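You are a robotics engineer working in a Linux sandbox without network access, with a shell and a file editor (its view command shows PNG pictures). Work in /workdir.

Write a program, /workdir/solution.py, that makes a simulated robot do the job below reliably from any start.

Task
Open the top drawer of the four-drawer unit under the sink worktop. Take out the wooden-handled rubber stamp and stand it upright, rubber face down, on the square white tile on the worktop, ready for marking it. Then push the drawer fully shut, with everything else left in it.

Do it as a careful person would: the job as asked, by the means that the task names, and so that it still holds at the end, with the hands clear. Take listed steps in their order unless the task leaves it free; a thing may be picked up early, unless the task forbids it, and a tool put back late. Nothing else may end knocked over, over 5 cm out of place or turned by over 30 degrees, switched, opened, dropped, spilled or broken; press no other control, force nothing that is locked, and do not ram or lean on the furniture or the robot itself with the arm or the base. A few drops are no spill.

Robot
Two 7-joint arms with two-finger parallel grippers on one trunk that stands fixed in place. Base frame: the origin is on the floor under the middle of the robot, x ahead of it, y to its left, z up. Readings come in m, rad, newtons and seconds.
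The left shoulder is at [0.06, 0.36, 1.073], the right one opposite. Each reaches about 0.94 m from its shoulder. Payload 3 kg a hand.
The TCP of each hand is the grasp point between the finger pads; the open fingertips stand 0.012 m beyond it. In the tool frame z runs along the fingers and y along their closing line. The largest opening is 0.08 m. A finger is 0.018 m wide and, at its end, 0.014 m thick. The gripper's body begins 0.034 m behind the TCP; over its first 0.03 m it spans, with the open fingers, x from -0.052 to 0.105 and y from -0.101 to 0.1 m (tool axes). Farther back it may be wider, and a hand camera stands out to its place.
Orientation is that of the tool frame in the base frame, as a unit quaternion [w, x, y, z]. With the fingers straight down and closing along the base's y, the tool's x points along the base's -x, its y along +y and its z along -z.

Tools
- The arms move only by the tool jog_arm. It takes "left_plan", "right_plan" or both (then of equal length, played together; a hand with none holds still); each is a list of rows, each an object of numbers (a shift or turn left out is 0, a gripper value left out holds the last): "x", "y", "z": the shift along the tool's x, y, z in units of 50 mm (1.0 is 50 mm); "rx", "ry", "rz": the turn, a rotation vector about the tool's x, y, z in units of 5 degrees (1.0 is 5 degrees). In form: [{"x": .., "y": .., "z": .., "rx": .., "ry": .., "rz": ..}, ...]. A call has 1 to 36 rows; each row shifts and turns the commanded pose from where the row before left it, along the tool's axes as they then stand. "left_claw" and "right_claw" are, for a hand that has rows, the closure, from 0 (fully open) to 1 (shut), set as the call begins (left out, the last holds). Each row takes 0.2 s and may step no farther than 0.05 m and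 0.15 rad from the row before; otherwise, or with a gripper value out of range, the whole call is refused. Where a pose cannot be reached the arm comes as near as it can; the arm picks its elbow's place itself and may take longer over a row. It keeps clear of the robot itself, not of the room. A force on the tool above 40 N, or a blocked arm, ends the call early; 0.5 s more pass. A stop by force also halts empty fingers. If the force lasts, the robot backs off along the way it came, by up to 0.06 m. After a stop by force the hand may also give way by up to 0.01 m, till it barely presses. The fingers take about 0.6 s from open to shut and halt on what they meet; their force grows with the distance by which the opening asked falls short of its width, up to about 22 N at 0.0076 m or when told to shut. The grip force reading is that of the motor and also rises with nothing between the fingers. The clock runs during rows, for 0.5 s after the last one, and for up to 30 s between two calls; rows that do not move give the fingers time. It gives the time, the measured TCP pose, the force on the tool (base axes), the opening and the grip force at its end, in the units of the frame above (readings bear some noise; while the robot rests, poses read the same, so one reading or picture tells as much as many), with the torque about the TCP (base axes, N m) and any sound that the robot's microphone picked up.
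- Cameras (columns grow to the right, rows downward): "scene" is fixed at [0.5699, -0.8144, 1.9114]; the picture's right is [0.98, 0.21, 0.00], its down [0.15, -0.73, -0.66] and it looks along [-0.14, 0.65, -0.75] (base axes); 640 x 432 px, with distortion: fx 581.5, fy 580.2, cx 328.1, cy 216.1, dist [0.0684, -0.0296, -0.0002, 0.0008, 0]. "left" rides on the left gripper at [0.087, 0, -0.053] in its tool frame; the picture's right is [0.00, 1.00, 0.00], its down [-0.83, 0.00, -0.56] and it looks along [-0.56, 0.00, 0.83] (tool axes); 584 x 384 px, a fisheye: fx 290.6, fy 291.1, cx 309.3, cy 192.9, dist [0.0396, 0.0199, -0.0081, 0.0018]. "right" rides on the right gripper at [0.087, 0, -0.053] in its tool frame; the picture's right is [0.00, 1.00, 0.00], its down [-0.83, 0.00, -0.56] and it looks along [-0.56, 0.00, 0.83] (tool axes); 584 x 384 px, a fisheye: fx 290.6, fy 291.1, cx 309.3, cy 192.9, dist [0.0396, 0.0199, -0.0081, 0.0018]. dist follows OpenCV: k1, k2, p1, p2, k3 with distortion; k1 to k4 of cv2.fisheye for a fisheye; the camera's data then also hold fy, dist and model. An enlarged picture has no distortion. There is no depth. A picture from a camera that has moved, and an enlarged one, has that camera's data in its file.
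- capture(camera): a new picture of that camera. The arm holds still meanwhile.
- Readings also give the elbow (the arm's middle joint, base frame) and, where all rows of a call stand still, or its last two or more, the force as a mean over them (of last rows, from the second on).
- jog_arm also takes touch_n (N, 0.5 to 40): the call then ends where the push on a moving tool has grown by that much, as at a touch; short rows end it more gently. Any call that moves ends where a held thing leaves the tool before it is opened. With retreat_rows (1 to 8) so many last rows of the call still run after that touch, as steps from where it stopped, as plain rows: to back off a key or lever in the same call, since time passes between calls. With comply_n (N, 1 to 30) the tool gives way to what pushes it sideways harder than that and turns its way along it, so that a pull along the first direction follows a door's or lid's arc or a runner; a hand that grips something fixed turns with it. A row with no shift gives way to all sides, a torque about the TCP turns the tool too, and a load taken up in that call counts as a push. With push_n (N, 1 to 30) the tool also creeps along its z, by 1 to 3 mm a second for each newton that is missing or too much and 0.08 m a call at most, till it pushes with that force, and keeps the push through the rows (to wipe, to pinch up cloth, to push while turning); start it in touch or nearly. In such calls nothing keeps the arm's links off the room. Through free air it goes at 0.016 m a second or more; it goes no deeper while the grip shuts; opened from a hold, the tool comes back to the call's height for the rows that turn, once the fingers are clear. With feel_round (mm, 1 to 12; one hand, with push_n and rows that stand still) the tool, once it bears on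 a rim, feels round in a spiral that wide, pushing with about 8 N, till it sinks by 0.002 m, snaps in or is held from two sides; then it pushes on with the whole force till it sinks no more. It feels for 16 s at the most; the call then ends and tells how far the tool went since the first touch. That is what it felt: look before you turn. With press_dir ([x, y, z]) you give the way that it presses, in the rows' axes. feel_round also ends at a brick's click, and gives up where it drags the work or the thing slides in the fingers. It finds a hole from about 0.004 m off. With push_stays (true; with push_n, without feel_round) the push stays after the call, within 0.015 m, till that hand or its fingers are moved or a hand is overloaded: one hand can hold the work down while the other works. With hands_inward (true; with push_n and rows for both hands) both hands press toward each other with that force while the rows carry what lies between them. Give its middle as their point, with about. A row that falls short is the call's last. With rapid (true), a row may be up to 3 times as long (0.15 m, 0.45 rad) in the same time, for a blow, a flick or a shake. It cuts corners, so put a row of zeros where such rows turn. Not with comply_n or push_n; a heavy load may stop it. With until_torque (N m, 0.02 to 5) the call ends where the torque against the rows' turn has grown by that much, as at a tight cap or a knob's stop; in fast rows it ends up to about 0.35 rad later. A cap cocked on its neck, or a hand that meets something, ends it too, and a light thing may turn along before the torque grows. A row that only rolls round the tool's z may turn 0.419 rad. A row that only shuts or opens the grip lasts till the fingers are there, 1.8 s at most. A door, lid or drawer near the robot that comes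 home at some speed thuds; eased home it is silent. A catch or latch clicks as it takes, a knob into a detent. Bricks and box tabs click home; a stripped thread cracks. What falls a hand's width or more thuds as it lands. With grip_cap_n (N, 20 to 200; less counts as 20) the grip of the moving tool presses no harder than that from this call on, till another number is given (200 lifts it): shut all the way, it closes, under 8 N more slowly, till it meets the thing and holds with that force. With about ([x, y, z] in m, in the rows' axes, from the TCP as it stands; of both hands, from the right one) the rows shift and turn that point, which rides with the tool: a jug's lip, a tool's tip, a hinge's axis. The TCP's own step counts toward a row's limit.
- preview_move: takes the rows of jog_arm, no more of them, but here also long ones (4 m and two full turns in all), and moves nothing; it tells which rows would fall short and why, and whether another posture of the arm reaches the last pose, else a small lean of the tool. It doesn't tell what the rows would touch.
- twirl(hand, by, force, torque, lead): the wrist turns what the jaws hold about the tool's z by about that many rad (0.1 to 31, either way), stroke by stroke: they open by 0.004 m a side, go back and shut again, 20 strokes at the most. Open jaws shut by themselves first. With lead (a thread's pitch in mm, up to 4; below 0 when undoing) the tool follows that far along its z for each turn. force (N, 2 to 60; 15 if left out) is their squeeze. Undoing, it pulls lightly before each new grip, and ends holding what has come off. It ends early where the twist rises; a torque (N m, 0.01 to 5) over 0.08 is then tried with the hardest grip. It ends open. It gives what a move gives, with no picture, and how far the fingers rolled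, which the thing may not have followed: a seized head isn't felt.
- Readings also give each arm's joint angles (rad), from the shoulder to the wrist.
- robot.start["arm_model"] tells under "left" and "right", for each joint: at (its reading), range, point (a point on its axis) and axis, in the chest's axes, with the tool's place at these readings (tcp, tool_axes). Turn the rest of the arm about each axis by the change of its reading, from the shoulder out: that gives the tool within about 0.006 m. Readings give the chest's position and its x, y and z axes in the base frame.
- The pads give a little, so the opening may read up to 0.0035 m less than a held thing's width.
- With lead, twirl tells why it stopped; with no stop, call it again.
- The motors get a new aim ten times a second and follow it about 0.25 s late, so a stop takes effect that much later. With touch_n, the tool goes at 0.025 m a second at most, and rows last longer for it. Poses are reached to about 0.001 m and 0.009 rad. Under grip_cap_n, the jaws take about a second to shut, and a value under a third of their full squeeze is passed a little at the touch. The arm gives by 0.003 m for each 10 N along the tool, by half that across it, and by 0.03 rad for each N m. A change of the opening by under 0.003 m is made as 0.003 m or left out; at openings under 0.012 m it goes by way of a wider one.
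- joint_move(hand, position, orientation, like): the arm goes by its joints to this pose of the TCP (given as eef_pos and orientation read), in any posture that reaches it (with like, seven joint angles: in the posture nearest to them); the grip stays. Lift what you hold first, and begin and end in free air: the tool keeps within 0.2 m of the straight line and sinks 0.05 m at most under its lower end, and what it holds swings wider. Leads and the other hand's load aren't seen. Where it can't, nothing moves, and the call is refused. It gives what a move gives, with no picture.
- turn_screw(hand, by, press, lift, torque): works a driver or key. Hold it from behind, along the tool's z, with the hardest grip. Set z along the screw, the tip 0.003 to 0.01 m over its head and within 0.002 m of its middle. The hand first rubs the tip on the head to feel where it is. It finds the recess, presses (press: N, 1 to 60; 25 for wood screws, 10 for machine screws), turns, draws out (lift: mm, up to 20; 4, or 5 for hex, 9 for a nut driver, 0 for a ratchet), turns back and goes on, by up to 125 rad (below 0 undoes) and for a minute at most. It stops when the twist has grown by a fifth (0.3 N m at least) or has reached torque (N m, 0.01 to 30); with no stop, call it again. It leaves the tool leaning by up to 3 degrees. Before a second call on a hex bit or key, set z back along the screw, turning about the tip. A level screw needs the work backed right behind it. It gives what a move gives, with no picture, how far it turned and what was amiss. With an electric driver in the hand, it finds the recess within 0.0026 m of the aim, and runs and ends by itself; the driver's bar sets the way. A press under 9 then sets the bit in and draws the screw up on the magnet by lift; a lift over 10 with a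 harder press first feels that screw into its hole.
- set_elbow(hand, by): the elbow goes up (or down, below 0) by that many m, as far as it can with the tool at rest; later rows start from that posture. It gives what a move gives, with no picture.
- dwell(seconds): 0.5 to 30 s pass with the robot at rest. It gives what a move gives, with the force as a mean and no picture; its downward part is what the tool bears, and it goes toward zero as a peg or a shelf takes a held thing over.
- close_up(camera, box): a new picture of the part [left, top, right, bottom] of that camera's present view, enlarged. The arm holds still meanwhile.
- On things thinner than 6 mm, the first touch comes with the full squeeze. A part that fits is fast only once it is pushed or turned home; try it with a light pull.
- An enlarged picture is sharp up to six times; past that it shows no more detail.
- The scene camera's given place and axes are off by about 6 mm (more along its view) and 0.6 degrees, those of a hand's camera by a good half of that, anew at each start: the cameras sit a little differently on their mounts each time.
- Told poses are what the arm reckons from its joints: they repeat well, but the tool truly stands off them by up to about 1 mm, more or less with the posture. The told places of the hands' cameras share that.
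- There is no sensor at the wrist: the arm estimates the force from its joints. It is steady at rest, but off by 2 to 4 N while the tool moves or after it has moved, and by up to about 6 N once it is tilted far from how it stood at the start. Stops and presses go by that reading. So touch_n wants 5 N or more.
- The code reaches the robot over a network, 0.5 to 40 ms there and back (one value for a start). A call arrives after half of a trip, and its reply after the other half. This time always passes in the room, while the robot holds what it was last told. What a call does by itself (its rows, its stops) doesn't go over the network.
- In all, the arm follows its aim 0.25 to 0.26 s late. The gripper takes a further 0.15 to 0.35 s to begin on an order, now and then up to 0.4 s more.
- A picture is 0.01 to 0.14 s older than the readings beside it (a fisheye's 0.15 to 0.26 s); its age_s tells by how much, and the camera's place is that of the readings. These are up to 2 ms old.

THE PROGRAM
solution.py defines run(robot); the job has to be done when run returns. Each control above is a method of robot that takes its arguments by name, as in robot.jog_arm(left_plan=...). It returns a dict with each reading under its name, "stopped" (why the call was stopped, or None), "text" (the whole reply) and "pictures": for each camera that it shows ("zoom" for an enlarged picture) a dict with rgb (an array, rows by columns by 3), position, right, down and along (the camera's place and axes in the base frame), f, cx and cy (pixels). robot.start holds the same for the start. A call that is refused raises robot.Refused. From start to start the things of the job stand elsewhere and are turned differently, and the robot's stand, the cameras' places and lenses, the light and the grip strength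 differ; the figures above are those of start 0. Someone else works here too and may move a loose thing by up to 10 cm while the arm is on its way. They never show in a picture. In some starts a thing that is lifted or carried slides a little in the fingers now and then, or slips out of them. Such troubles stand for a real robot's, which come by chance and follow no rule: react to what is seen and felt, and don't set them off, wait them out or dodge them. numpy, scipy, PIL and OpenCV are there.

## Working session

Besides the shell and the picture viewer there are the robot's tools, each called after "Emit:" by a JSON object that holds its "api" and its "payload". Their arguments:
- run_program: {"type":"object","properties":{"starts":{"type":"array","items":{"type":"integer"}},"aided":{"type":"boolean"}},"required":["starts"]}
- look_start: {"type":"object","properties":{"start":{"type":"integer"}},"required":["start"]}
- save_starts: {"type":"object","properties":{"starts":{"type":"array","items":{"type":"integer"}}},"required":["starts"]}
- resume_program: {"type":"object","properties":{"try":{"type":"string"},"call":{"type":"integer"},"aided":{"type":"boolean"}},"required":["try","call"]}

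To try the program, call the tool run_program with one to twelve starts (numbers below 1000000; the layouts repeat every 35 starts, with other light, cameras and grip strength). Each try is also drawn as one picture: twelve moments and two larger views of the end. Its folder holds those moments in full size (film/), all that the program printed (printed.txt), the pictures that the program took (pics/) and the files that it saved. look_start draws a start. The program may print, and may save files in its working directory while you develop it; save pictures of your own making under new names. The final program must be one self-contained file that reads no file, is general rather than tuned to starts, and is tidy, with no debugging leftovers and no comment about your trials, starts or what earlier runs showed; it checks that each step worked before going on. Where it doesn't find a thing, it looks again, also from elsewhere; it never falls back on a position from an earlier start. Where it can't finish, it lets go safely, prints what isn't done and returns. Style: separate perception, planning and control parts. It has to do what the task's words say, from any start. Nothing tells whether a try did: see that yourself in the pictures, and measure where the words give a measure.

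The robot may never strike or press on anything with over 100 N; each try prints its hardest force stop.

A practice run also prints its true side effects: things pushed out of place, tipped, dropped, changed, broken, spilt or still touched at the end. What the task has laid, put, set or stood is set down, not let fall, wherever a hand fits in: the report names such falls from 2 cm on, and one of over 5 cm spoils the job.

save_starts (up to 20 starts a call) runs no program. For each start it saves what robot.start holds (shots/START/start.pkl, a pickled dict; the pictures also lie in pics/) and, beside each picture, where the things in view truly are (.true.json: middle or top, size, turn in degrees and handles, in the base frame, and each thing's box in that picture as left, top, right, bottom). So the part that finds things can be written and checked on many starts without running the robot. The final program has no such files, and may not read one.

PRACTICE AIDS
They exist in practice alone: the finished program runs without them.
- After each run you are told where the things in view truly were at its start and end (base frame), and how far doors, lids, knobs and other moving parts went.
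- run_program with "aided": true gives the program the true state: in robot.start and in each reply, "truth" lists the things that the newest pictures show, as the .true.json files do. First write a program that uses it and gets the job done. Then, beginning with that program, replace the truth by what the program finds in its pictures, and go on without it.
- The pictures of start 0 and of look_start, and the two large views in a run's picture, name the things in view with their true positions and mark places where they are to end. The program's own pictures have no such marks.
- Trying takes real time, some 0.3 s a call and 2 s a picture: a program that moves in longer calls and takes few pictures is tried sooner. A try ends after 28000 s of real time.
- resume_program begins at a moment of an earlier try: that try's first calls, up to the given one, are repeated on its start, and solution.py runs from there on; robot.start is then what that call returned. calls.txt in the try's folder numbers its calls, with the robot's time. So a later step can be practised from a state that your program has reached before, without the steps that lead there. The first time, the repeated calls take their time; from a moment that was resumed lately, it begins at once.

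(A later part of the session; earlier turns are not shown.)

```bash
cd /workdir/dev/src; cat a_head.py b1_view.py
```

```text
"""Take the rubber stamp from the top drawer, stand it on the tile and shut the drawer.

Perception finds the counter, the tile, the stamp and the clutter in the hand cameras'
pictures. Planning picks arms, grips and paths that are in reach and clear of the room.
Control plays them and checks every step. Lengths are in m and angles in rad.
"""
import itertools
from collections import namedtuple

import cv2
import numpy as np
from scipy import ndimage, optimize
from scipy.spatial.transform import Rotation

HANDS = ("right", "left")
UP = np.array([0.0, 0.0, 1.0])

# Sizes of the furniture, in the counter frame: its origin is on the floor under the middle
# of the shut top drawer's handle, x runs into the counter and y to the left along it.
# A box is (lower corner, upper corner).
WORKTOP_Z = 0.91
WORKTOP_END = -0.235
SINK_RIM = 0.255
BAR_Z, BAR_RADIUS, BAR_HALF = 0.805, 0.006, 0.1
DRAWER_FLOOR, DRAWER_HALF, DRAWER_FRONT = 0.767, 0.167, 0.07
WORKTOP = ((0.0, WORKTOP_END, 0.88), (0.63, 1.6, WORKTOP_Z))
FITTINGS = (
    WORKTOP,
    ((0.04, WORKTOP_END, 0.0), (0.63, 1.6, 0.735)),     # carcass under the top drawer
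    ((0.04, 0.21, 0.0), (0.63, 1.6, 0.88)),             # cupboard beside it
    ((0.04, WORKTOP_END, 0.0), (0.63, -0.21, 0.88)),    # end panel
    ((-0.01, -0.1, 0.2), (0.04, 0.1, 0.668)),           # handles of the lower drawers
    ((0.62, -2.0, 0.0), (0.8, 2.0, 2.5)),               # wall
    ((0.37, -0.15, 1.36), (0.63, 1.6, 1.7)),            # shelf
    ((0.3, 0.35, 0.9), (0.63, 0.7, 1.3)),               # tap
)
DRAWER_PANEL = ((0.04, -0.21, 0.73), (0.058, 0.21, 0.872))
DRAWER_HANDLE = ((-BAR_RADIUS, -BAR_HALF, BAR_Z - BAR_RADIUS), (0.04, BAR_HALF, BAR_Z + BAR_RADIUS))
DRAWER_BODY = (
    DRAWER_PANEL,
    ((0.058, -0.18, 0.755), (DRAWER_FRONT, 0.18, 0.845)),
    ((0.058, DRAWER_HALF, 0.755), (0.55, 0.18, 0.845)),
    ((0.058, -0.18, 0.755), (0.55, -DRAWER_HALF, 0.845)),
)
DRAWER_BOTTOM = ((0.058, -0.18, 0.7), (0.55, 0.18, DRAWER_FLOOR))

TILE_SIDE = 0.1
TILE_Z = WORKTOP_Z + 0.007

# The stamp's frame has its origin in the middle of the rubber face, x along the block's
# long side and z up the handle.
STAMP_BLOCK = ((-0.03, -0.015, 0.003), (0.03, 0.015, 0.021))
STAMP_HANDLE = ((0.025, 0.0075), (0.031, 0.0062), (0.037, 0.0062), (0.044, 0.0082),
                (0.052, 0.0112), (0.061, 0.0135))     # as balls: height, radius
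KNOB_HEIGHT, KNOB_RADIUS = 0.061, 0.0135

# The robot: its platform and mast in the base frame, a hand in its tool frame.
ROBOT_BODY = (((-0.25, -0.5, 0.7), (0.17, 0.5, 0.74)), ((-0.25, -0.05, 0.74), (-0.14, 0.05, 1.9)))
PALM = ((-0.026, -0.102, -0.112), (0.026, 0.102, -0.034))
HAND_BODY = (
    PALM,
    ((-0.054, -0.018, -0.083), (-0.026, 0.018, -0.044)),
    ((0.026, -0.007, -0.1), (0.08, 0.007, -0.068)),       # camera stalk
    ((0.076, -0.015, -0.085), (0.112, 0.015, -0.049)),    # camera
    ((-0.036, -0.093, -0.153), (0.036, -0.03, -0.112)),
)
# A finger from tip to root: how far out from the pad's face, and from where to where along z.
FINGER = ((0.0, 0.014, -0.006, 0.012), (0.006, 0.021, -0.016, -0.006), (0.01, 0.028, -0.034, -0.016))
PAD_AHEAD = 0.003       # the pads' middle, beyond the TCP
MAX_GAP = 0.08


class Failure(Exception):
    """A step did not work."""


# ======================================================================================
# Geometry
# ======================================================================================

class Pose(namedtuple("Pose", "p R")):
    """A frame: its origin and its axes (as columns)."""

    def out(self, points):
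        """Points of this frame, told in its parent's."""
        return np.asarray(points, float) @ self.R.T + self.p

    def into(self, points):
        """Points of the parent frame, told in this one."""
        return (np.asarray(points, float) - self.p) @ self.R

    def times(self, other):
        return Pose(self.out(other.p), self.R @ other.R)

    def inverse(self):
        return Pose(-self.p @ self.R, self.R.T)

    def shifted(self, by):
        return Pose(self.p + by, self.R)

    def toward(self, other, share):
        turn = rotation_vector(self.R.T @ other.R)
        return Pose(self.p + share * (other.p - self.p), self.R @ rotation(share * turn))

    def apart(self, other):
        """Distance and angle to another pose."""
        return (np.linalg.norm(other.p - self.p),
                np.linalg.norm(rotation_vector(self.R.T @ other.R)))


def rotation(vector):
    return Rotation.from_rotvec(vector).as_matrix()


def rotation_vector(matrix):
    return Rotation.from_matrix(matrix).as_rotvec()


def about_z(angle):
    return rotation([0.0, 0.0, angle])


def level_pose(x, y, z, yaw):
    return Pose(np.array([x, y, z], float), about_z(yaw))


def heading(vector):
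    return np.arctan2(vector[1], vector[0])


def other_hand(hand):
    return HANDS[1 - HANDS.index(hand)]


def fingers_down(yaw=0.0, lean=0.0, cant=0.0):
    """Tool axes with the fingers down. A positive lean swings them away from the camera; a cant lifts one."""
    return about_z(yaw) @ rotation([cant, 0.0, 0.0]) @ rotation([0.0, -lean, 0.0]) @ np.diag([-1.0, 1.0, -1.0])


def box_corners(box, grow=0.0):
    low, high = np.array(box[0]) - grow, np.array(box[1]) + grow
    return np.array(list(itertools.product(*zip(low, high))))


def box_surface(box, spacing):
    """A lattice of points on a box's faces."""
    axes = [np.linspace(a, b, int(np.ceil((b - a) / spacing)) + 1) for a, b in zip(*box)]
    points = np.stack(np.meshgrid(*axes), -1).reshape(-1, 3)
    return points[(np.isclose(points, box[0]) | np.isclose(points, box[1])).any(1)]


def box_distance(points, box):
    """Signed distance from points to a box."""
    beyond = np.maximum(np.array(box[0], points.dtype) - points, points - np.array(box[1], points.dtype))
    outside = np.maximum(beyond, 0)
    return np.sqrt(np.einsum("...i,...i", outside, outside)) + np.minimum(beyond.max(-1), 0)


def slid_out(box, opening):
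    """A box of the drawer, with the drawer open by so much."""
    return tuple((x - opening, y, z) for x, y, z in box)


def finger_boxes(gap):
    """Boxes that cover the two fingers, in the tool frame."""
    boxes = []
    for (near, far, back, front), side in itertools.product(FINGER, (1, -1)):
        low, high = sorted((side * (gap / 2 + near), side * (gap / 2 + far)))
        boxes.append(((-0.01, low, back), (0.01, high, front)))
    return boxes


# ======================================================================================
# Perception
# ======================================================================================

class Grid:
    """A level raster in some frame; rows run along its x and columns along its y."""

    def __init__(self, frame, xs, ys, z, step):
        self.frame, self.z, self.step = frame, z, step
        self.x, self.y = np.arange(*xs, step), np.arange(*ys, step)
        self.shape = (len(self.x), len(self.y))

    def local(self, rows, columns):
        rows, columns = np.broadcast_arrays(rows, columns)
        return np.stack([self.x[0] + rows * self.step, self.y[0] + columns * self.step,
                         np.full(rows.shape, self.z)], -1)

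    def points(self):
        return self.frame.out(self.local(*np.indices(self.shape)))


class View:
    """One picture of a hand's camera, with the geometry of its rays.

    mount is the correction to the told camera pose (a shift and a rotation vector in the
    camera's axes). It is shared by all views of that camera.
    """

    def __init__(self, picture, tool, gap, mount):
        self.rgb = np.asarray(picture["rgb"])
        u, _, vt = np.linalg.svd(np.array([picture[k] for k in ("right", "down", "along")], float).T)
        self.told = Pose(np.array(picture["position"], float), u @ vt)
        self.focal = np.array([picture["f"], picture.get("fy", picture["f"])], float)
        self.centre = np.array([picture["cx"], picture["cy"]], float)
        self.fisheye = np.array(picture["dist"], float) if picture.get("model") == "fisheye" else None
        self.tool, self.gap, self.mount = tool, gap, mount
        self.size = np.array(self.rgb.shape[1::-1])

    def camera(self, mount=None):
        mount = self.mount if mount is None else mount
        return self.told.times(Pose(mount[:3], rotation(mount[3:])))

    def _stretch(self, angle):
        return np.polyval([*self.fisheye[::-1], 1.0], angle * angle)

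    def project(self, points):
        return self.project_own(self.camera().into(points))

    def project_own(self, local):
        """Pixels of points given in the camera's own axes."""
        if self.fisheye is None:
            flat = local[..., :2] / np.maximum(local[..., 2:], 1e-3)
        else:
            radius = np.maximum(np.linalg.norm(local[..., :2], axis=-1, keepdims=True), 1e-9)
            angle = np.arctan2(radius, local[..., 2:])
            flat = local[..., :2] / radius * angle * self._stretch(angle)
        return flat * self.focal + self.centre

    def own_rays(self, pixels):
        flat = (np.asarray(pixels, float) - self.centre) / self.focal
        if self.fisheye is None:
            rays = np.concatenate([flat, np.ones_like(flat[..., :1])], -1)
            return rays / np.linalg.norm(rays, axis=-1, keepdims=True)
        angle = radius = np.maximum(np.linalg.norm(flat, axis=-1, keepdims=True), 1e-9)
        for _ in range(8):
            angle = radius / self._stretch(angle)
        return np.concatenate([flat / radius * np.sin(angle), np.cos(angle)], -1)

    def at_height(self, pixels, z, mount=None):
        """Where the rays of these pixels meet a level plane."""
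        camera = self.camera(mount)
        rays = self.own_rays(pixels) @ camera.R.T
        return camera.p + rays * (z - camera.p[2]) / np.minimum(rays[..., 2:], -1e-3)

    def usable(self, hidden=()):
        """Mask of the pixels not covered by the hand itself or by the (frame, box) pairs given."""
        mask = np.ones(self.rgb.shape[:2], np.uint8)
        own = [(self.tool, box) for box in (PALM, *finger_boxes(self.gap))]
        for frame, box in [*own, *hidden]:
            grown = (np.array(box[0]) - 0.003, np.array(box[1]) + 0.003)
            local = self.camera().into(frame.out(box_surface(grown, 0.03)))
            local = local[local[:, 2] > 0.01]
            if len(local) < 3:
                continue
            pixels = np.clip(self.project_own(local), -2e4, 2e4)
            cv2.fillConvexPoly(mask, cv2.convexHull(pixels.astype(np.int32)), 0)
        if self.fisheye is not None:
            rows, columns = np.indices(mask.shape)
            mask[np.hypot(columns - self.centre[0], rows - self.centre[1]) > 1.08 * self.focal[0]] = 0
        return mask

    def sample(self, points, hidden=()):
        """Colours at a raster of points, and where they are really seen."""
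        pixels = self.project(points).astype(np.float32)
        colours = cv2.remap(self.rgb.astype(np.float32), pixels, None, cv2.INTER_LINEAR,
                            borderMode=cv2.BORDER_REPLICATE)
        return colours, cv2.remap(self.usable(hidden), pixels, None, cv2.INTER_NEAREST) > 0


def blur(image, sigma):
    return cv2.GaussianBlur(image.astype(np.float32), (0, 0), sigma)


def shrunk(mask, by):
    return ndimage.minimum_filter(mask, 2 * by + 1)


def turned_raster(image, angle):
    """A raster seen in axes turned by angle about its middle, and the map back to its (column, row)."""
    middle = ((image.shape[1] - 1) / 2, (image.shape[0] - 1) / 2)
    back = cv2.getRotationMatrix2D(middle, np.degrees(angle), 1.0)
    flags = cv2.INTER_LINEAR | cv2.WARP_INVERSE_MAP
    return cv2.warpAffine(image, back, image.shape[1::-1], flags=flags), back


def edge_from(slope, length, before):
    """How well an edge begins at each cell and runs on along the row for so many cells."""
    ahead = cv2.blur(slope, (length, 1), anchor=(0, 0), borderType=cv2.BORDER_CONSTANT)
    behind = cv2.blur(slope, (before, 1), anchor=(before - 1, 0), borderType=cv2.BORDER_CONSTANT)
    return np.maximum(ahead - np.maximum(behind, 0), 0)


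def find_counter(views):
    """The counter frame, roughly, from the bright worktop's front right corner; or None."""
    grid = Grid(level_pose(0, 0, 0, 0), (0.0, 1.4), (-0.7, 0.7), WORKTOP_Z, 0.004)
    slopes, weight = np.zeros((2, *grid.shape), np.float32), np.zeros(grid.shape, np.float32)
    for view in views:
        colours, seen = view.sample(grid.points())
        grey = blur((colours.mean(2) / 255) ** 2, 1.5)
        seen = shrunk(seen, 3)
        slopes += np.gradient(grey) * seen
        weight += seen
    slopes /= np.maximum(weight, 1)
    best = (0.0, None)
    for yaw in np.radians(np.arange(-75, 76, 1.5)):
        c, s = np.cos(yaw), np.sin(yaw)
        inward, back = turned_raster(np.clip((c * slopes[0] + s * slopes[1]) / 0.1, -1, 1), yaw)
        leftward, _ = turned_raster(np.clip((c * slopes[1] - s * slopes[0]) / 0.1, -1, 1), yaw)
        score = edge_from(inward, 110, 40) * edge_from(leftward.T, 70, 40).T
        row, column = np.unravel_index(score.argmax(), score.shape)
        if score[row, column] > best[0]:
            corner = grid.local(*(back @ [column, row, 1])[::-1])
            best = (score[row, column], level_pose(*corner[:2], 0.0, yaw))
    if best[0] < 0.15:
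        return None
    return best[1].times(level_pose(0, -WORKTOP_END, 0, 0))
```

```bash
cd /workdir/dev/src; cat b2_counter.py b3_things.py b4_stamp.py
```

```text
def peak_at(profiles):
    """Where each row peaks, to a fraction of a cell, and how high."""
    rows = np.arange(len(profiles))
    index = profiles[:, 1:-1].argmax(1) + 1
    before, top, after = (profiles[rows, index + k] for k in (-1, 0, 1))
    return index + np.clip((after - before) / np.maximum(2 * (2 * top - before - after), 1e-6), -1, 1), top


def edge_pixels(view, first, last, outward, reach):
    """Pixels where the brightness drops most, going outward across a line between two points."""
    line = np.linspace(first, last, int(np.linalg.norm(last - first) / 0.002))
    offsets = np.arange(-reach, reach, 0.0005)
    colours, seen = view.sample(line[:, None] + offsets[:, None] * outward)
    grey = ndimage.gaussian_filter(colours.mean(2), (1.5, 2.0))
    index, drop = peak_at(-np.gradient(grey, axis=1))
    found = line + np.interp(index, np.arange(len(offsets)), offsets)[:, None] * outward
    return view.project(found[seen.all(1) & (drop > 2.5)][::4])


def refine_counter(views, counter):
    """Fit the counter frame and the cameras' mounts to the worktop's front and right edges.

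    The mounts are changed in place. Tells the frame, or None if the edges do not fit.
    """
    mounts = list({id(view.mount): view.mount for view in views}.values())
    spread = np.tile([0.004] * 3 + [0.006] * 3, len(mounts))
    corner = np.array([0.0, WORKTOP_END, WORKTOP_Z])
    edges = ((0, corner + [0.0, 0.015, 0.0], corner + [0.0, 0.8, 0.0]),
             (1, corner + [0.015, 0.0, 0.0], corner + [0.45, 0.0, 0.0]))

    def apply(values):
        for mount, part in zip(mounts, values[3:].reshape(-1, 6)):
            mount[:] = part
        return level_pose(values[0], values[1], 0.0, values[2])

    def offsets(values, found):
        frame = apply(values)
        return [frame.into(view.at_height(pixels, WORKTOP_Z))[:, axis] - corner[axis]
                for view, axis, pixels in found]

    def residuals(values, found, scale):
        damped = [scale * np.arcsinh(np.tanh(part / scale / 2) * 2) / (0.0006 * np.sqrt(len(part) / 2))
                  for part in offsets(values, found)]
        return np.concatenate([*damped, values[3:] / spread])

    values = np.r_[counter.p[:2], heading(counter.R[:, 0]), np.concatenate(mounts)]
    for reach, scale in ((0.04, 0.02), (0.015, 0.004), (0.005, 0.0012)):
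        frame = apply(values)
        found = [(view, axis, edge_pixels(view, *frame.out([first, last]), -frame.R[:, axis], reach))
                 for view in views for axis, first, last in edges]
        found = [entry for entry in found if len(entry[2]) >= 8]
        if len({entry[1] for entry in found}) < 2:
            return None
        values = optimize.least_squares(residuals, values, args=(found, scale), x_scale=0.005, max_nfev=12).x
    fitting = [np.mean(np.abs(part) < 0.002) > 0.6 for part in offsets(values, found)]
    DBG.append([np.median(np.abs(part))*1000 for part in offsets(values, found)])
    return apply(values) if sum(fitting) >= 1.5 * len(views) else None

DBG=[]
def find_opening(view, counter, about):
    """How far the drawer is out, from its handle's bright side near that opening; or None."""
    grid = Grid(counter, (-about - 0.06, min(-about + 0.06, 0.02)), (-0.135, 0.135), BAR_Z, 0.0005)
    colours, seen = view.sample(grid.points())
    drop = -np.gradient(blur(np.log(colours.mean(2) + 10), 1.5), axis=0) * shrunk(seen, 4)

    def across(near, far):
        return drop[:, (np.abs(grid.y) >= near) & (np.abs(grid.y) < far)].mean(1)

    middle = across(0.0, 0.06)
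    score = np.minimum(middle, 2 * across(0.086, BAR_HALF - 0.003)) - np.maximum(across(0.11, 0.135), 0)
    if score.max() < 0.02:
        return None
    index, _ = peak_at((middle * (np.abs(grid.x - grid.x[score.argmax()]) < 0.002))[None])
    DBG.append(score.max())
    return BAR_RADIUS - grid.local(index[0], 0)[0]


def find_tile(views, counter, xs, ys, hidden=()):
    """The pose of the tile's top, if its middle lies in these ranges of the counter frame; or None.

    The tile is a plain, pale square that is brighter than what lies just outside its sides.
    """
    step = 0.002
    side = round(TILE_SIDE / step)
    middle, size = np.mean([xs, ys], 1), np.ptp([xs, ys], axis=1)
    half = np.linalg.norm(size) / 2 + 0.075
    grid = Grid(counter, middle[0] + [-half, half], middle[1] + [-half, half], TILE_Z, step)
    layers, weight = np.zeros((*grid.shape, 3), np.float32), np.zeros((*grid.shape, 1), np.float32)
    for view in views:
        colours, seen = view.sample(grid.points(), hidden)
        slope = np.dstack(np.gradient(blur(np.log(colours.mean(2) + 10), 0.7)))
        slope -= blur(np.clip(slope, -0.02, 0.02), 5)
        steepness = np.linalg.norm(slope, axis=2)
        plain = (steepness < 0.02) & (colours.min(2) > 0.45 * colours.max(2)) & (colours.max(2) > 70)
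        seen = shrunk(seen, 2)[..., None]
        layers += np.dstack([slope / (steepness[..., None] + 0.012), plain]) * seen
        weight += seen
    allowed = (np.abs(grid.local(*np.indices(grid.shape))[..., :2] - middle) <= size / 2).all(2)
    layers = np.dstack([layers / np.maximum(weight, 1), weight > 0, allowed]).astype(np.float32)
    best = (0.0, None)
    for yaw in np.radians(np.arange(0, 90, 2.0)):
        turned, back = turned_raster(layers[..., :4], yaw)
        slopes, plain, seen = turned[..., :2] @ about_z(yaw)[:2, :2], turned[..., 2], turned[..., 3]
        inner = (side - 9, side - 9)
        score = (cv2.blur(plain, inner) / np.maximum(cv2.blur(seen, inner), 0.25)) ** 4
        for axis, along in enumerate(((side - 3, 1), (1, side - 3))):
            share = cv2.blur(seen, along)
            rise = cv2.blur(slopes[..., axis], along) / np.maximum(share, 0.3)
            for sign in (1, -1):
                edge = np.maximum(sign * rise, 0) + 0.15 * np.maximum(1 - share / 0.3, 0) + 0.02
                score *= np.roll(edge, sign * side // 2, axis) ** 0.25
        score *= turned_raster(layers[..., 4], yaw)[0]
        row, column = np.unravel_index(score.argmax(), score.shape)
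        if score[row, column] > best[0]:
            best = (score[row, column], level_pose(*grid.local(*(back @ [column, row, 1])[::-1]), yaw))
    DBG.append(best[0])
    return counter.times(best[1]) if best[0] > 0.0 else None


class Clutter:
    """What stands on the worktop, as columns: all space that no view shows to be empty."""

    STEP = 0.01

    def __init__(self, views, counter):
        grid = Grid(counter, (-0.1, 0.7), (WORKTOP_END - 0.1, SINK_RIM + 0.1), WORKTOP_Z, 0.002)
        self.low = np.array([-0.2, WORKTOP_END - 0.2, WORKTOP_Z])
        cells = self.low + self.STEP * np.moveaxis(np.indices((84, 90, 45)), 0, -1)
        on_top = box_distance(cells * [1, 1, 0], ((0.01, WORKTOP_END + 0.01, -1), (0.62, SINK_RIM, 1))) <= 0
        empty = ~on_top
        for view in views:
            eye = counter.into(view.camera().p)
            below = cells[..., 2] < eye[2] - 0.05
            ground = eye + (cells[below] - eye) * (eye[2] - WORKTOP_Z) / (eye[2] - cells[below][:, 2:])
            index = (ground[:, :2] - [grid.x[0], grid.y[0]]) / grid.step
            empty[below] |= ndimage.map_coordinates(self.bare(view, grid), index.T, order=0)
        filled = np.cumprod(~empty, axis=2).astype(bool)
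        self.height = self.STEP * filled.sum(2)
        filled[..., 0] = False
        self.distances = ndimage.distance_transform_edt(~filled) * self.STEP

    @staticmethod
    def bare(view, grid):
        """Where a view shows the worktop itself, or the tile."""
        colours, seen = view.sample(grid.points())
        on_top = box_distance(grid.local(*np.indices(grid.shape)), WORKTOP) < 1e-6
        seen = shrunk(seen & on_top, 1)
        grey = blur(colours.mean(2), 1.0)
        around = ndimage.grey_closing(grey * seen, 55)
        tint = colours / (colours.sum(2, keepdims=True) + 1)
        usual = np.median(tint[seen], axis=0) if seen.any() else 0
        return seen & (grey > 0.87 * around) & (grey > 70) & (np.linalg.norm(tint - usual, axis=2) < 0.07)

    def distance(self, local):
        """Distance from points of the counter frame to the clutter."""
        index = np.moveaxis((local - self.low) / self.STEP, -1, 0)
        return ndimage.map_coordinates(self.distances, index, order=1, cval=1.0) - self.STEP / 2

def stamp_colours(colours, white):
    """How much each pixel looks like the stamp's orange block, and like its dark handle (0 to 1)."""
    red, green, blue = np.moveaxis(colours / white, -1, 0)
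    warmth = (red - blue) / (red + blue + 20)
    hue = (green - blue) / np.maximum(red - blue, 1)
    orange = np.clip((warmth - 0.07) / 0.1, 0, 1) * np.clip((0.27 - np.abs(hue - 0.54)) / 0.08, 0, 1)
    grey = (red + green + blue) / 3
    neutral = np.abs(warmth) + np.abs(green - (red + blue) / 2) / (grey + 10) < 0.2
    dull = ndimage.grey_opening(grey, 15)       # without the gloss on the knob
    dark = np.clip((0.62 - dull / np.percentile(grey, 70)) / 0.2, 0, 1) * neutral
    return orange, dark * (1 - orange)


def white_of(view):
    """The tint that white things have in a view."""
    colours = view.rgb[view.usable() > 0].astype(np.float32) + 1
    colours = colours[colours.max(1) < 252]
    grey = colours.mean(1, keepdims=True)
    return np.median((colours / grey)[grey[:, 0] >= np.percentile(grey, 60)], axis=0)


class StampPicture:
    """The part of a view round one place, to compare drawings of the stamp with."""

    SIZE, CELL = 220, 0.0008
    CORNERS = box_corners(STAMP_BLOCK)
    WOODEN_FACES = ((2, 1), (0, 0), (0, 1))     # the others bear the rubber and the label

    def __init__(self, view, place, hidden=()):
        camera = view.camera()
        toward = camera.into(place)
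        turn = Rotation.align_vectors([toward], [UP])[0].as_matrix()
        self.eye = Pose(camera.p, camera.R @ turn)
        self.focal = np.linalg.norm(toward) / self.CELL
        self.place = place
        colours, seen = view.sample(self.eye.p + self.rays(np.dstack(np.indices((self.SIZE,) * 2)[::-1])),
                                    [part for part in hidden if self.covers(*part)])
        self.seen = seen.astype(np.float32)
        self.orange, self.dark = stamp_colours(colours, white_of(view))
        self.gain = np.dstack([(self.orange - 0.5) * seen, 0.6 * (self.dark - 0.4) * seen]).astype(np.float32)

    def rays(self, cells):
        flat = (np.asarray(cells, float) - self.SIZE / 2) / self.focal
        return np.concatenate([flat, np.ones_like(flat[..., :1])], -1) @ self.eye.R.T

    def covers(self, frame, box):
        """Whether a box stands between the camera and the place's surroundings."""
        ends = self.place + box_corners(((-0.03, -0.03, 0.0), (0.03, 0.03, 0.0)))
        ends = ends[box_distance(frame.into(np.linspace(ends, self.place, 8)), box).min(0) > 0]
        return len(ends) > 0 and box_distance(frame.into(np.linspace(ends, self.eye.p, 80)), box).min() < 0

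    def draw(self, stamp):
        """Masks of the bare wood, the handle and the whole block, for a stamp at that pose."""
        def cells(points):
            local = self.eye.into(stamp.out(points))
            return np.round(16 * (local[:, :2] / local[:, 2:] * self.focal + self.SIZE / 2)).astype(np.int32), local[:, 2]

        wood, handle, block = np.zeros((3, self.SIZE, self.SIZE), np.uint8)
        eye = stamp.into(self.eye.p)
        corners, _ = cells(self.CORNERS)
        cv2.fillConvexPoly(block, cv2.convexHull(corners), 1, shift=4)
        for axis, end in self.WOODEN_FACES:
            level = STAMP_BLOCK[end][axis]
            if (eye[axis] > level) == end:
                cv2.fillConvexPoly(wood, cv2.convexHull(corners[self.CORNERS[:, axis] == level]), 1, shift=4)
        heights, radii = np.array(STAMP_HANDLE).T
        for centre, depth, radius in zip(*cells(np.outer(heights, UP)), radii):
            cv2.circle(handle, centre.tolist(), int(16 * radius * self.focal / depth), 1, -1, shift=4)
        if eye[2] > STAMP_BLOCK[1][2]:
            return wood > handle, handle > 0, block > handle
        return wood > 0, handle > block, block > 0

    def template(self, stamp):
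        wood, handle, block = self.draw(stamp)
        return np.dstack([np.maximum(wood, 0.3 * block), handle]).astype(np.float32)

    def score(self, stamp):
        return float(np.vdot(self.template(stamp), self.gain))

    def slide(self, stamp):
        """The best score for the stamp moved across its support, and its pose then."""
        reach = 32
        scores = cv2.matchTemplate(self.gain, self.template(stamp)[reach:-reach, reach:-reach], cv2.TM_CCORR)
        _, best, _, corner = cv2.minMaxLoc(scores)
        ray = self.rays(np.array(corner) - reach + self.SIZE / 2)
        return best, stamp.shifted(self.eye.p + ray * (self.place[2] - self.eye.p[2]) / ray[2] - self.place)

    def agreement(self, stamp):
        """How fully the picture bears out this pose, from 0 to 1."""
        wood, handle, block = (mask * self.seen for mask in self.draw(stamp))
        stray = self.orange * self.seen * ndimage.maximum_filter(block, 25) * (1 - block) * (1 - handle)
        found = np.vdot(np.maximum(wood, block * self.orange), self.orange)
        expected = np.maximum(wood, block * self.orange).sum() + stray.sum()
        return min(found / max(expected, 500), 0.4 + np.vdot(handle, self.dark) / max(handle.sum(), 200))


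def resting_poses(place, support):
    """The ways the stamp can rest on a level support with its block's middle over a place."""
    ways = ((np.eye(3), 12), (rotation([np.pi / 2, 0, 0]), 24),
            (rotation([0, np.pi / 2, 0]), 24), (rotation([0, np.radians(111), 0]), 24))
    for axes, count in ways:
        depth = max(-(box_corners(STAMP_BLOCK) @ axes.T)[:, 2].min(), 0.0)
        for yaw in np.radians(15) * np.arange(count):
            turn = about_z(yaw) @ axes
            yield Pose(np.r_[(place - turn @ np.mean(STAMP_BLOCK, 0))[:2], support + depth], turn)


def fit_stamp(pictures, stamp, resting=True):
    """The pose near this one that suits the pictures best, and its score.

    A resting stamp only slides and turns on its support.
    """
    moves = np.eye(6)[[0, 1, 5]] if resting else np.eye(6)
    best = sum(picture.score(stamp) for picture in pictures)
    for step in (0.003, 0.0015, 0.0007, 0.0003):
        for _ in range(12):
            before = best
            for move in np.vstack([moves, -moves]) * step:
                pivot, turn = stamp.out(np.mean(STAMP_BLOCK, 0)), rotation(move[3:] / 0.035)
                moved = Pose(pivot + move[:3] + turn @ (stamp.p - pivot), turn @ stamp.R)
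                score = sum(picture.score(moved) for picture in pictures)
                if score > best:
                    best, stamp = score, moved
            if best == before:
                break
    return best, stamp


def find_stamp(view, support_at, hidden=()):
    """The stamp's pose in a view, and how well it agrees with the picture; or (None, 0).

    support_at tells for a pixel the height of the surface that it shows, or None.
    """
    orange = stamp_colours(blur(view.rgb, 1.0), white_of(view))[0] * view.usable() > 0.6
    _, _, sizes, centres = cv2.connectedComponentsWithStats(orange.astype(np.uint8))
    best = (None, 0.0)
    for blob in 1 + np.argsort(-sizes[1:, cv2.CC_STAT_AREA])[:5]:
        support = support_at(centres[blob])
        if support is None:
            continue
        place = view.at_height(centres[blob], support + 0.018)
        area = sizes[blob, cv2.CC_STAT_AREA] * (np.linalg.norm(place - view.camera().p) / view.focal[0]) ** 2
        if area < 1e-4:
            continue
        picture = StampPicture(view, place, hidden)
        guesses = sorted((picture.slide(pose) for pose in resting_poses(place, support)), key=lambda g: -g[0])
        _, stamp = max((fit_stamp([picture], pose) for _, pose in guesses[:4]), key=lambda fit: fit[0])
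        if picture.agreement(stamp) > best[1]:
            best = (stamp, picture.agreement(stamp))
    return best
```

```bash
cd /workdir/dev/src; cat c1_arm.py
```

```text
# ======================================================================================
# Planning
# ======================================================================================

class Arm:
    """Kinematics of one arm, for many postures (rows of seven angles) at once."""

    REST = np.array([0.15, -0.3, 0.1, 2.1, 0.0, 1.3, 0.25])     # elbow up, fingers down
    BALL_RADII = np.array([0.075, 0.075, 0.085, 0.07, 0.07, 0.065, 0.05, 0.05, 0.048, 0.048, 0.048])
    PEDESTAL_RADII = np.array([0.08, 0.08, 0.08, 0.095, 0.11])

    def __init__(self, start, hand):
        model = start["arm_model"][hand]
        chest = Pose(np.array(start["chest position"], float), np.array(start["chest axes"], float).T)
        self.at = np.array(model["at"], float)
        self.low, self.high = np.array(model["range"], float).T
        self.pivots = chest.out(model["point"])
        axes = np.array(model["axis"], float) @ chest.R.T
        self.axes = axes / np.linalg.norm(axes, axis=1, keepdims=True)
        u, _, vt = np.linalg.svd(np.array(model["tool_axes"], float).T)
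        self.tool = chest.times(Pose(np.array(model["tcp"], float), u @ vt))
        self.shoulder = self.pivots[1]

    def forward(self, q):
        """TCP positions, tool axes, and each joint's pivot and axis."""
        turn, shift = np.tile(np.eye(3), (len(q), 1, 1)), np.zeros((len(q), 3))
        pivots, axes = [], []
        for joint in range(7):
            pivots.append(turn @ self.pivots[joint] + shift)
            axes.append(turn @ self.axes[joint])
            turn = turn @ rotation(np.outer(q[:, joint] - self.at[joint], self.axes[joint]))
            shift = pivots[-1] - turn @ self.pivots[joint]
        return turn @ self.tool.p + shift, turn @ self.tool.R, np.stack(pivots, 1), np.stack(axes, 1)

    def solve(self, poses, q, rounds=12, ease=0.0):
        """Postures near q for these poses, and which of them arrive.

        With ease, the spare freedom is used to get the joints away from their ends.
        """
        p, R = np.array([pose.p for pose in poses]), np.array([pose.R for pose in poses])
        q = np.array(np.broadcast_to(q, (len(p), 7)), float)
        middle, half = (self.low + self.high) / 2, (self.high - self.low) / 2
        for done in range(rounds + 1):
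            tcp, tool, pivots, axes = self.forward(q)
            error = np.hstack([p - tcp, 0.3 * rotation_vector(R @ tool.transpose(0, 2, 1))])
            if done == rounds:
                break
            columns = np.concatenate([np.cross(axes, tcp[:, None] - pivots), 0.3 * axes], 2)
            jacobian = columns.transpose(0, 2, 1)
            inverse = columns @ np.linalg.inv(jacobian @ columns + 2e-4 * np.eye(6))
            step = (inverse @ error[..., None])[..., 0]
            if ease and done < rounds - 8:
                wish = -ease * ((q - middle) / half) ** 5 / half
                wish[:, 2] -= 0.1 * q[:, 2]
                step += wish - (inverse @ jacobian @ wish[..., None])[..., 0]
            step *= np.minimum(1, 0.4 / np.maximum(np.abs(step).max(1, keepdims=True), 1e-9))
            q = np.clip(q + step, self.low, self.high)
        return q, np.linalg.norm(error, axis=1) < 0.001

    def settle(self, poses, seeds=()):
        """The freest elbow-up posture found for each pose, and its freedom (below 0: none)."""
        best, most = np.tile(self.REST, (len(poses), 1)), np.full(len(poses), -1.0)
        rolled = [self.REST + roll * np.eye(7)[6] for roll in (1.0, -2.4)]
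        for seed in (*seeds, *rolled):
            q, arrived = self.solve(poses, seed, rounds=40, ease=1.0)
            freedom = np.where(arrived & (np.abs(q[:, 2]) < 1.3), self.freedom(q), -1.0)
            better = freedom > most + 0.02
            best[better], most[better] = q[better], freedom[better]
        return best, most

    def freedom(self, q):
        """Angle left to the nearest joint end, or to the elbow's full stretch."""
        return np.minimum(np.minimum(q - self.low, self.high - q).min(1), q[:, 3] - 0.47)

    def balls(self, q):
        """Centres of balls (of BALL_RADII) that cover the links, from shoulder to flange."""
        tcp, tool, pivots, axes = self.forward(q)
        shoulder, upper, elbow, wrist = (pivots[:, joint] for joint in (1, 2, 3, 4))
        forearm = axes[:, 4] * np.sign(np.sum(axes[:, 4] * (elbow - wrist), 1, keepdims=True))
        return np.stack([(shoulder + upper) / 2, 0.15 * shoulder + 0.85 * upper, elbow,
                         wrist + 0.26 * forearm, wrist + 0.14 * forearm, wrist,
                         wrist + 0.06 * axes[:, 5], wrist - 0.06 * axes[:, 5],
                         *(tcp - back * tool[:, :, 2] for back in (0.245, 0.19, 0.14))], 1)

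    def pedestal(self, q):
        """Centres of balls (of PEDESTAL_RADII) that cover the arm's shoulder and foot."""
        barrel = 0.06 * self.forward(q)[3][:, 1]
        column = (np.broadcast_to(-depth * UP, barrel.shape) for depth in (0.09, 0.18, 0.27))
        return self.shoulder + np.stack([barrel, -barrel, *column], 1)


class Room:
    """The counter with its drawer and clutter, as obstacles."""

    UNSURVEYED = (((0.0, WORKTOP_END, 0.9), (0.63, 1.6, 1.02)), ((0.35, WORKTOP_END, 0.9), (0.63, 1.6, 1.15)))

    def __init__(self, counter, opening=0.0, clutter=None):
        self.counter, self.opening, self.clutter = counter, opening, clutter

    def opened(self, opening):
        return Room(self.counter, opening, self.clutter)

    def distance(self, points, handle=True):
        """Distance from points of the base frame to the nearest obstacle."""
        local = self.counter.into(points).astype(np.float32)
        drawer = (*DRAWER_BODY, DRAWER_BOTTOM, *([DRAWER_HANDLE] if handle else []))
        boxes = [*FITTINGS, *(slid_out(box, self.opening) for box in drawer)]
        if self.clutter is None:
            return np.min([box_distance(local, box) for box in (*boxes, *self.UNSURVEYED)], 0)
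        return np.minimum(np.min([box_distance(local, box) for box in boxes], 0), self.clutter.distance(local))

    def screens(self):
        """The (frame, box) pairs that can hide what lies in the drawer."""
        return [(self.counter, box) for box in (WORKTOP, *(slid_out(box, self.opening) for box in DRAWER_BODY))]

    def support_at(self, view, pixel, tile):
        """The height of the tile, worktop or drawer floor under a low thing seen at that pixel; or None."""
        point = view.at_height(pixel, WORKTOP_Z + 0.015)
        if tile is not None and np.abs(tile.into(point)[:2]).max() < TILE_SIDE / 2:
            return TILE_Z
        x, y, _ = self.counter.into(point)
        if x > 0 and WORKTOP_END < y < SINK_RIM + 0.05:
            return WORKTOP_Z
        x, y, _ = self.counter.into(view.at_height(pixel, DRAWER_FLOOR + 0.015))
        if DRAWER_FRONT < x + self.opening < DRAWER_BOTTOM[1][0] and abs(y) < DRAWER_HALF + 0.005:
            return DRAWER_FLOOR
        return None


# A tool pose with the posture to hold it in.
Target = namedtuple("Target", "pose q")
# A way to hold the handle: which finger is on top, the hand's yaw, its place along the
# bar, and its pitch once the drawer is well out.
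Hold = namedtuple("Hold", "hand side yaw along pitch")
# A way to slide the drawer from one opening to another.
Stroke = namedtuple("Stroke", "cost hold first last entry")
# A way to take the stamp: the grip's pose, the stamp in the tool's frame, the way in.
Pick = namedtuple("Pick", "cost hand tilt grip held entry")

READY_GAP = 0.042       # the fingers' opening round the handle or the knob
ROLL_OPENING = 0.09     # from here outward the hand on the handle may be pitched
CARRY_Z = 0.97          # the lowest that the stamp's face is carried
HOVER = 0.07            # over a grip or a set-down, for a last look


class Candidates:
    """Paths of one arm, followed pose by pose side by side. Each keeps its worst margins."""

    def __init__(self, planner, hand, q, alive):
        self.planner, self.hand, self.q = planner, hand, np.array(q)
        self.alive = np.array(alive)
        self.freedom, self.hand_room, self.arm_room = np.full((3, len(self.q)), np.inf)

    def step(self, poses, room=None, handle=True, held=None):
        live = np.flatnonzero(self.alive)
        if len(live) == 0:
            return
        planner, arm, poses = self.planner, self.planner.arms[self.hand], [poses[i] for i in live]
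        q, arrived = arm.solve(poses, self.q[live], rounds=16, ease=0.5)
        self.q[live] = q
        for worst, margin in ((self.freedom, np.where(arrived, arm.freedom(q), -1.0)),
                              (self.hand_room, planner.hand_clearance(poses, READY_GAP, room, handle, held)),
                              (self.arm_room, planner.arm_clearance(self.hand, poses, q, room))):
            worst[live] = np.minimum(worst[live], margin)
        self.alive &= (self.freedom > 0.1) & (self.hand_room > 0.004) & (self.arm_room > 0.015)

    def costs(self, wanted_room):
        risk = (2 * np.maximum(0.5 - self.freedom, 0) + 1.2 * np.maximum(1 - self.hand_room / wanted_room, 0)
                + 20 * np.maximum(0.06 - self.arm_room, 0))
        return np.where(self.alive, risk, np.inf)


class Planner:
    """Chooses tool poses, postures and paths. It reads the robot's state and moves nothing.

    One arm works at a time, with the other one parked.
    """

    def __init__(self, start, state):
        self.arms = {hand: Arm(start, hand) for hand in HANDS}
        self.state = state
        self.room = None
        self.body = np.vstack([box_surface(box, 0.016) for box in HAND_BODY])
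        self.parked = {hand: self.home(hand, 0.8) for hand in HANDS}

    # ---- clearances ----

    def hand_clearance(self, poses, gap, room=None, handle=True, held=None):
        """Clearance from the room of the hand, and of the stamp if it is held."""
        parts = [self.body, *(box_surface(box, 0.015) for box in finger_boxes(gap))]
        if held is not None:
            parts.append(held.out(box_surface(STAMP_BLOCK, 0.02)))
        local = np.vstack(parts)
        return (room or self.room).distance(np.array([pose.out(local) for pose in poses]), handle).min(1)

    def arm_clearance(self, hand, poses, q, room=None, beside=None):
        """Clearance of the links from the room, and of links and hand from the robot itself."""
        arm, other, radii = self.arms[hand], self.arms[other_hand(hand)], Arm.BALL_RADII
        beside = beside or self.parked[other_hand(hand)]
        balls = arm.balls(q)
        corners = np.vstack([box_corners(box) for box in (*HAND_BODY, *finger_boxes(MAX_GAP))])
        points = np.concatenate([balls, [pose.out(corners) for pose in poses]], 1)
        sizes = np.r_[radii, np.zeros(len(corners))]
        least = np.min([(box_distance(points, box) - sizes).min(1) for box in ROBOT_BODY], 0)
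        theirs = np.vstack([other.balls(beside.q[None])[0], other.pedestal(beside.q[None])[0],
                            beside.pose.out([[0.0, 0.0, -0.06]])])
        gaps = np.linalg.norm(points[:, :, None] - theirs, axis=3) - np.r_[radii, Arm.PEDESTAL_RADII, 0.12]
        least = np.minimum(least, (gaps.min(2) - sizes).min(1))
        gaps = np.linalg.norm(points[:, 5:, None] - arm.pedestal(q)[:, None], axis=3) - Arm.PEDESTAL_RADII
        least = np.minimum(least, (gaps.min(2) - sizes[5:]).min(1))
        room = room or self.room
        return np.minimum(least, (room.distance(balls) - radii).min(1)) if room else least

    def clearance(self, hand, poses, q, gap=MAX_GAP, beside=None):
        least = self.arm_clearance(hand, poses, q, beside=beside)
        return np.minimum(least, self.hand_clearance(poses, gap)) if self.room else least

    # ---- moves through free air ----

    def here(self, hand):
        return Target(self.state.tool(hand), self.state.joints(hand))

    def home(self, hand, outward=0.0, lean=0.0):
        """A pose high in front of the arm's own shoulder, swung outward by that angle."""
        shoulder = self.arms[hand].shoulder
        yaw = outward * np.sign(shoulder[1])
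        pose = Pose(shoulder + about_z(yaw) @ [0.33, 0.0, 0.22], fingers_down(yaw, lean))
        return Target(pose, self.arms[hand].settle([pose])[0][0])

    def sweep_clearance(self, hand, first, last):
        """Least clearance while the joints go evenly from one posture to another."""
        q = np.linspace(first, last, 16)[1:]
        tcp, tool, _, _ = self.arms[hand].forward(q)
        return self.clearance(hand, list(map(Pose, tcp, tool)), q, self.state.gap(hand),
                              self.here(other_hand(hand))).min()

    def route(self, hand, goal):
        """Targets that take the arm by its joints to the goal, clear of everything; or None."""
        here = self.here(hand)
        ends = self.clearance(hand, [here.pose, goal.pose], np.array([here.q, goal.q]), self.state.gap(hand),
                              self.here(other_hand(hand)))
        needed = min(0.03, max(ends.min() - 0.003, 0.005))

        def above(target):
            pose = target.pose.shifted([-0.03, 0.0, 0.12])
            q, arrived = self.arms[hand].solve([pose], target.q, rounds=20)
            return Target(pose, q[0]) if arrived[0] else None

        leave, arrive, home = above(here), above(goal), self.home(hand)
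        for stops in ([], [leave], [arrive], [leave, arrive], [home], [leave, home], [home, arrive],
                      [leave, home, arrive]):
            chain = [here, *stops, goal]
            if all(stop is not None for stop in stops) and all(
                    self.sweep_clearance(hand, a.q, b.q) > needed for a, b in zip(chain, chain[1:])):
                return chain[1:]
        return None

    def looks(self, hand, point, distance, azimuth, zenith, roll=0.0):
        """Targets that aim the hand's camera at a point, the nearest to the wished view first.

        The camera looks along the azimuth and leans by zenith from straight down.
        """
        wishes, poses = [], []
        for farther, aside, flatter, rolled in itertools.product(
                (0.0, 0.06, 0.13, 0.22), (0.0, 0.3, -0.3, 0.6, -0.6), (0.0, 0.2, -0.2, 0.4, 0.6), (0.0, 0.35, -0.35)):
            axes = (about_z(azimuth + aside) @ rotation([0.0, -zenith - flatter, 0.0])
                    @ np.array([[0.0, 1.0, 0.0], [1.0, 0.0, 0.0], [0.0, 0.0, -1.0]]) @ about_z(roll + rolled))
            camera = Pose(point - (distance + farther) * axes[:, 2], axes)
            poses.append(camera.times(self.state.camera_on_tool[hand].inverse()))
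            wishes.append(5 * farther + abs(aside) + 1.5 * abs(flatter) + 1.2 * abs(rolled))
        q, freedom = self.arms[hand].settle(poses)
        cost = np.array(wishes) + 2 * np.maximum(0.35 - freedom, 0)
        for i in np.argsort(cost):
            if freedom[i] > 0.15 and self.clearance(hand, [poses[i]], q[[i]])[0] > 0.04:
                yield Target(poses[i], q[i])

    def bearing(self, hand, point):
        """The azimuth of a point as seen from the arm's shoulder."""
        return heading(point - self.arms[hand].shoulder)

    def nearer_first(self, point):
        return sorted(HANDS, key=lambda hand: np.linalg.norm(point - self.arms[hand].shoulder))
```

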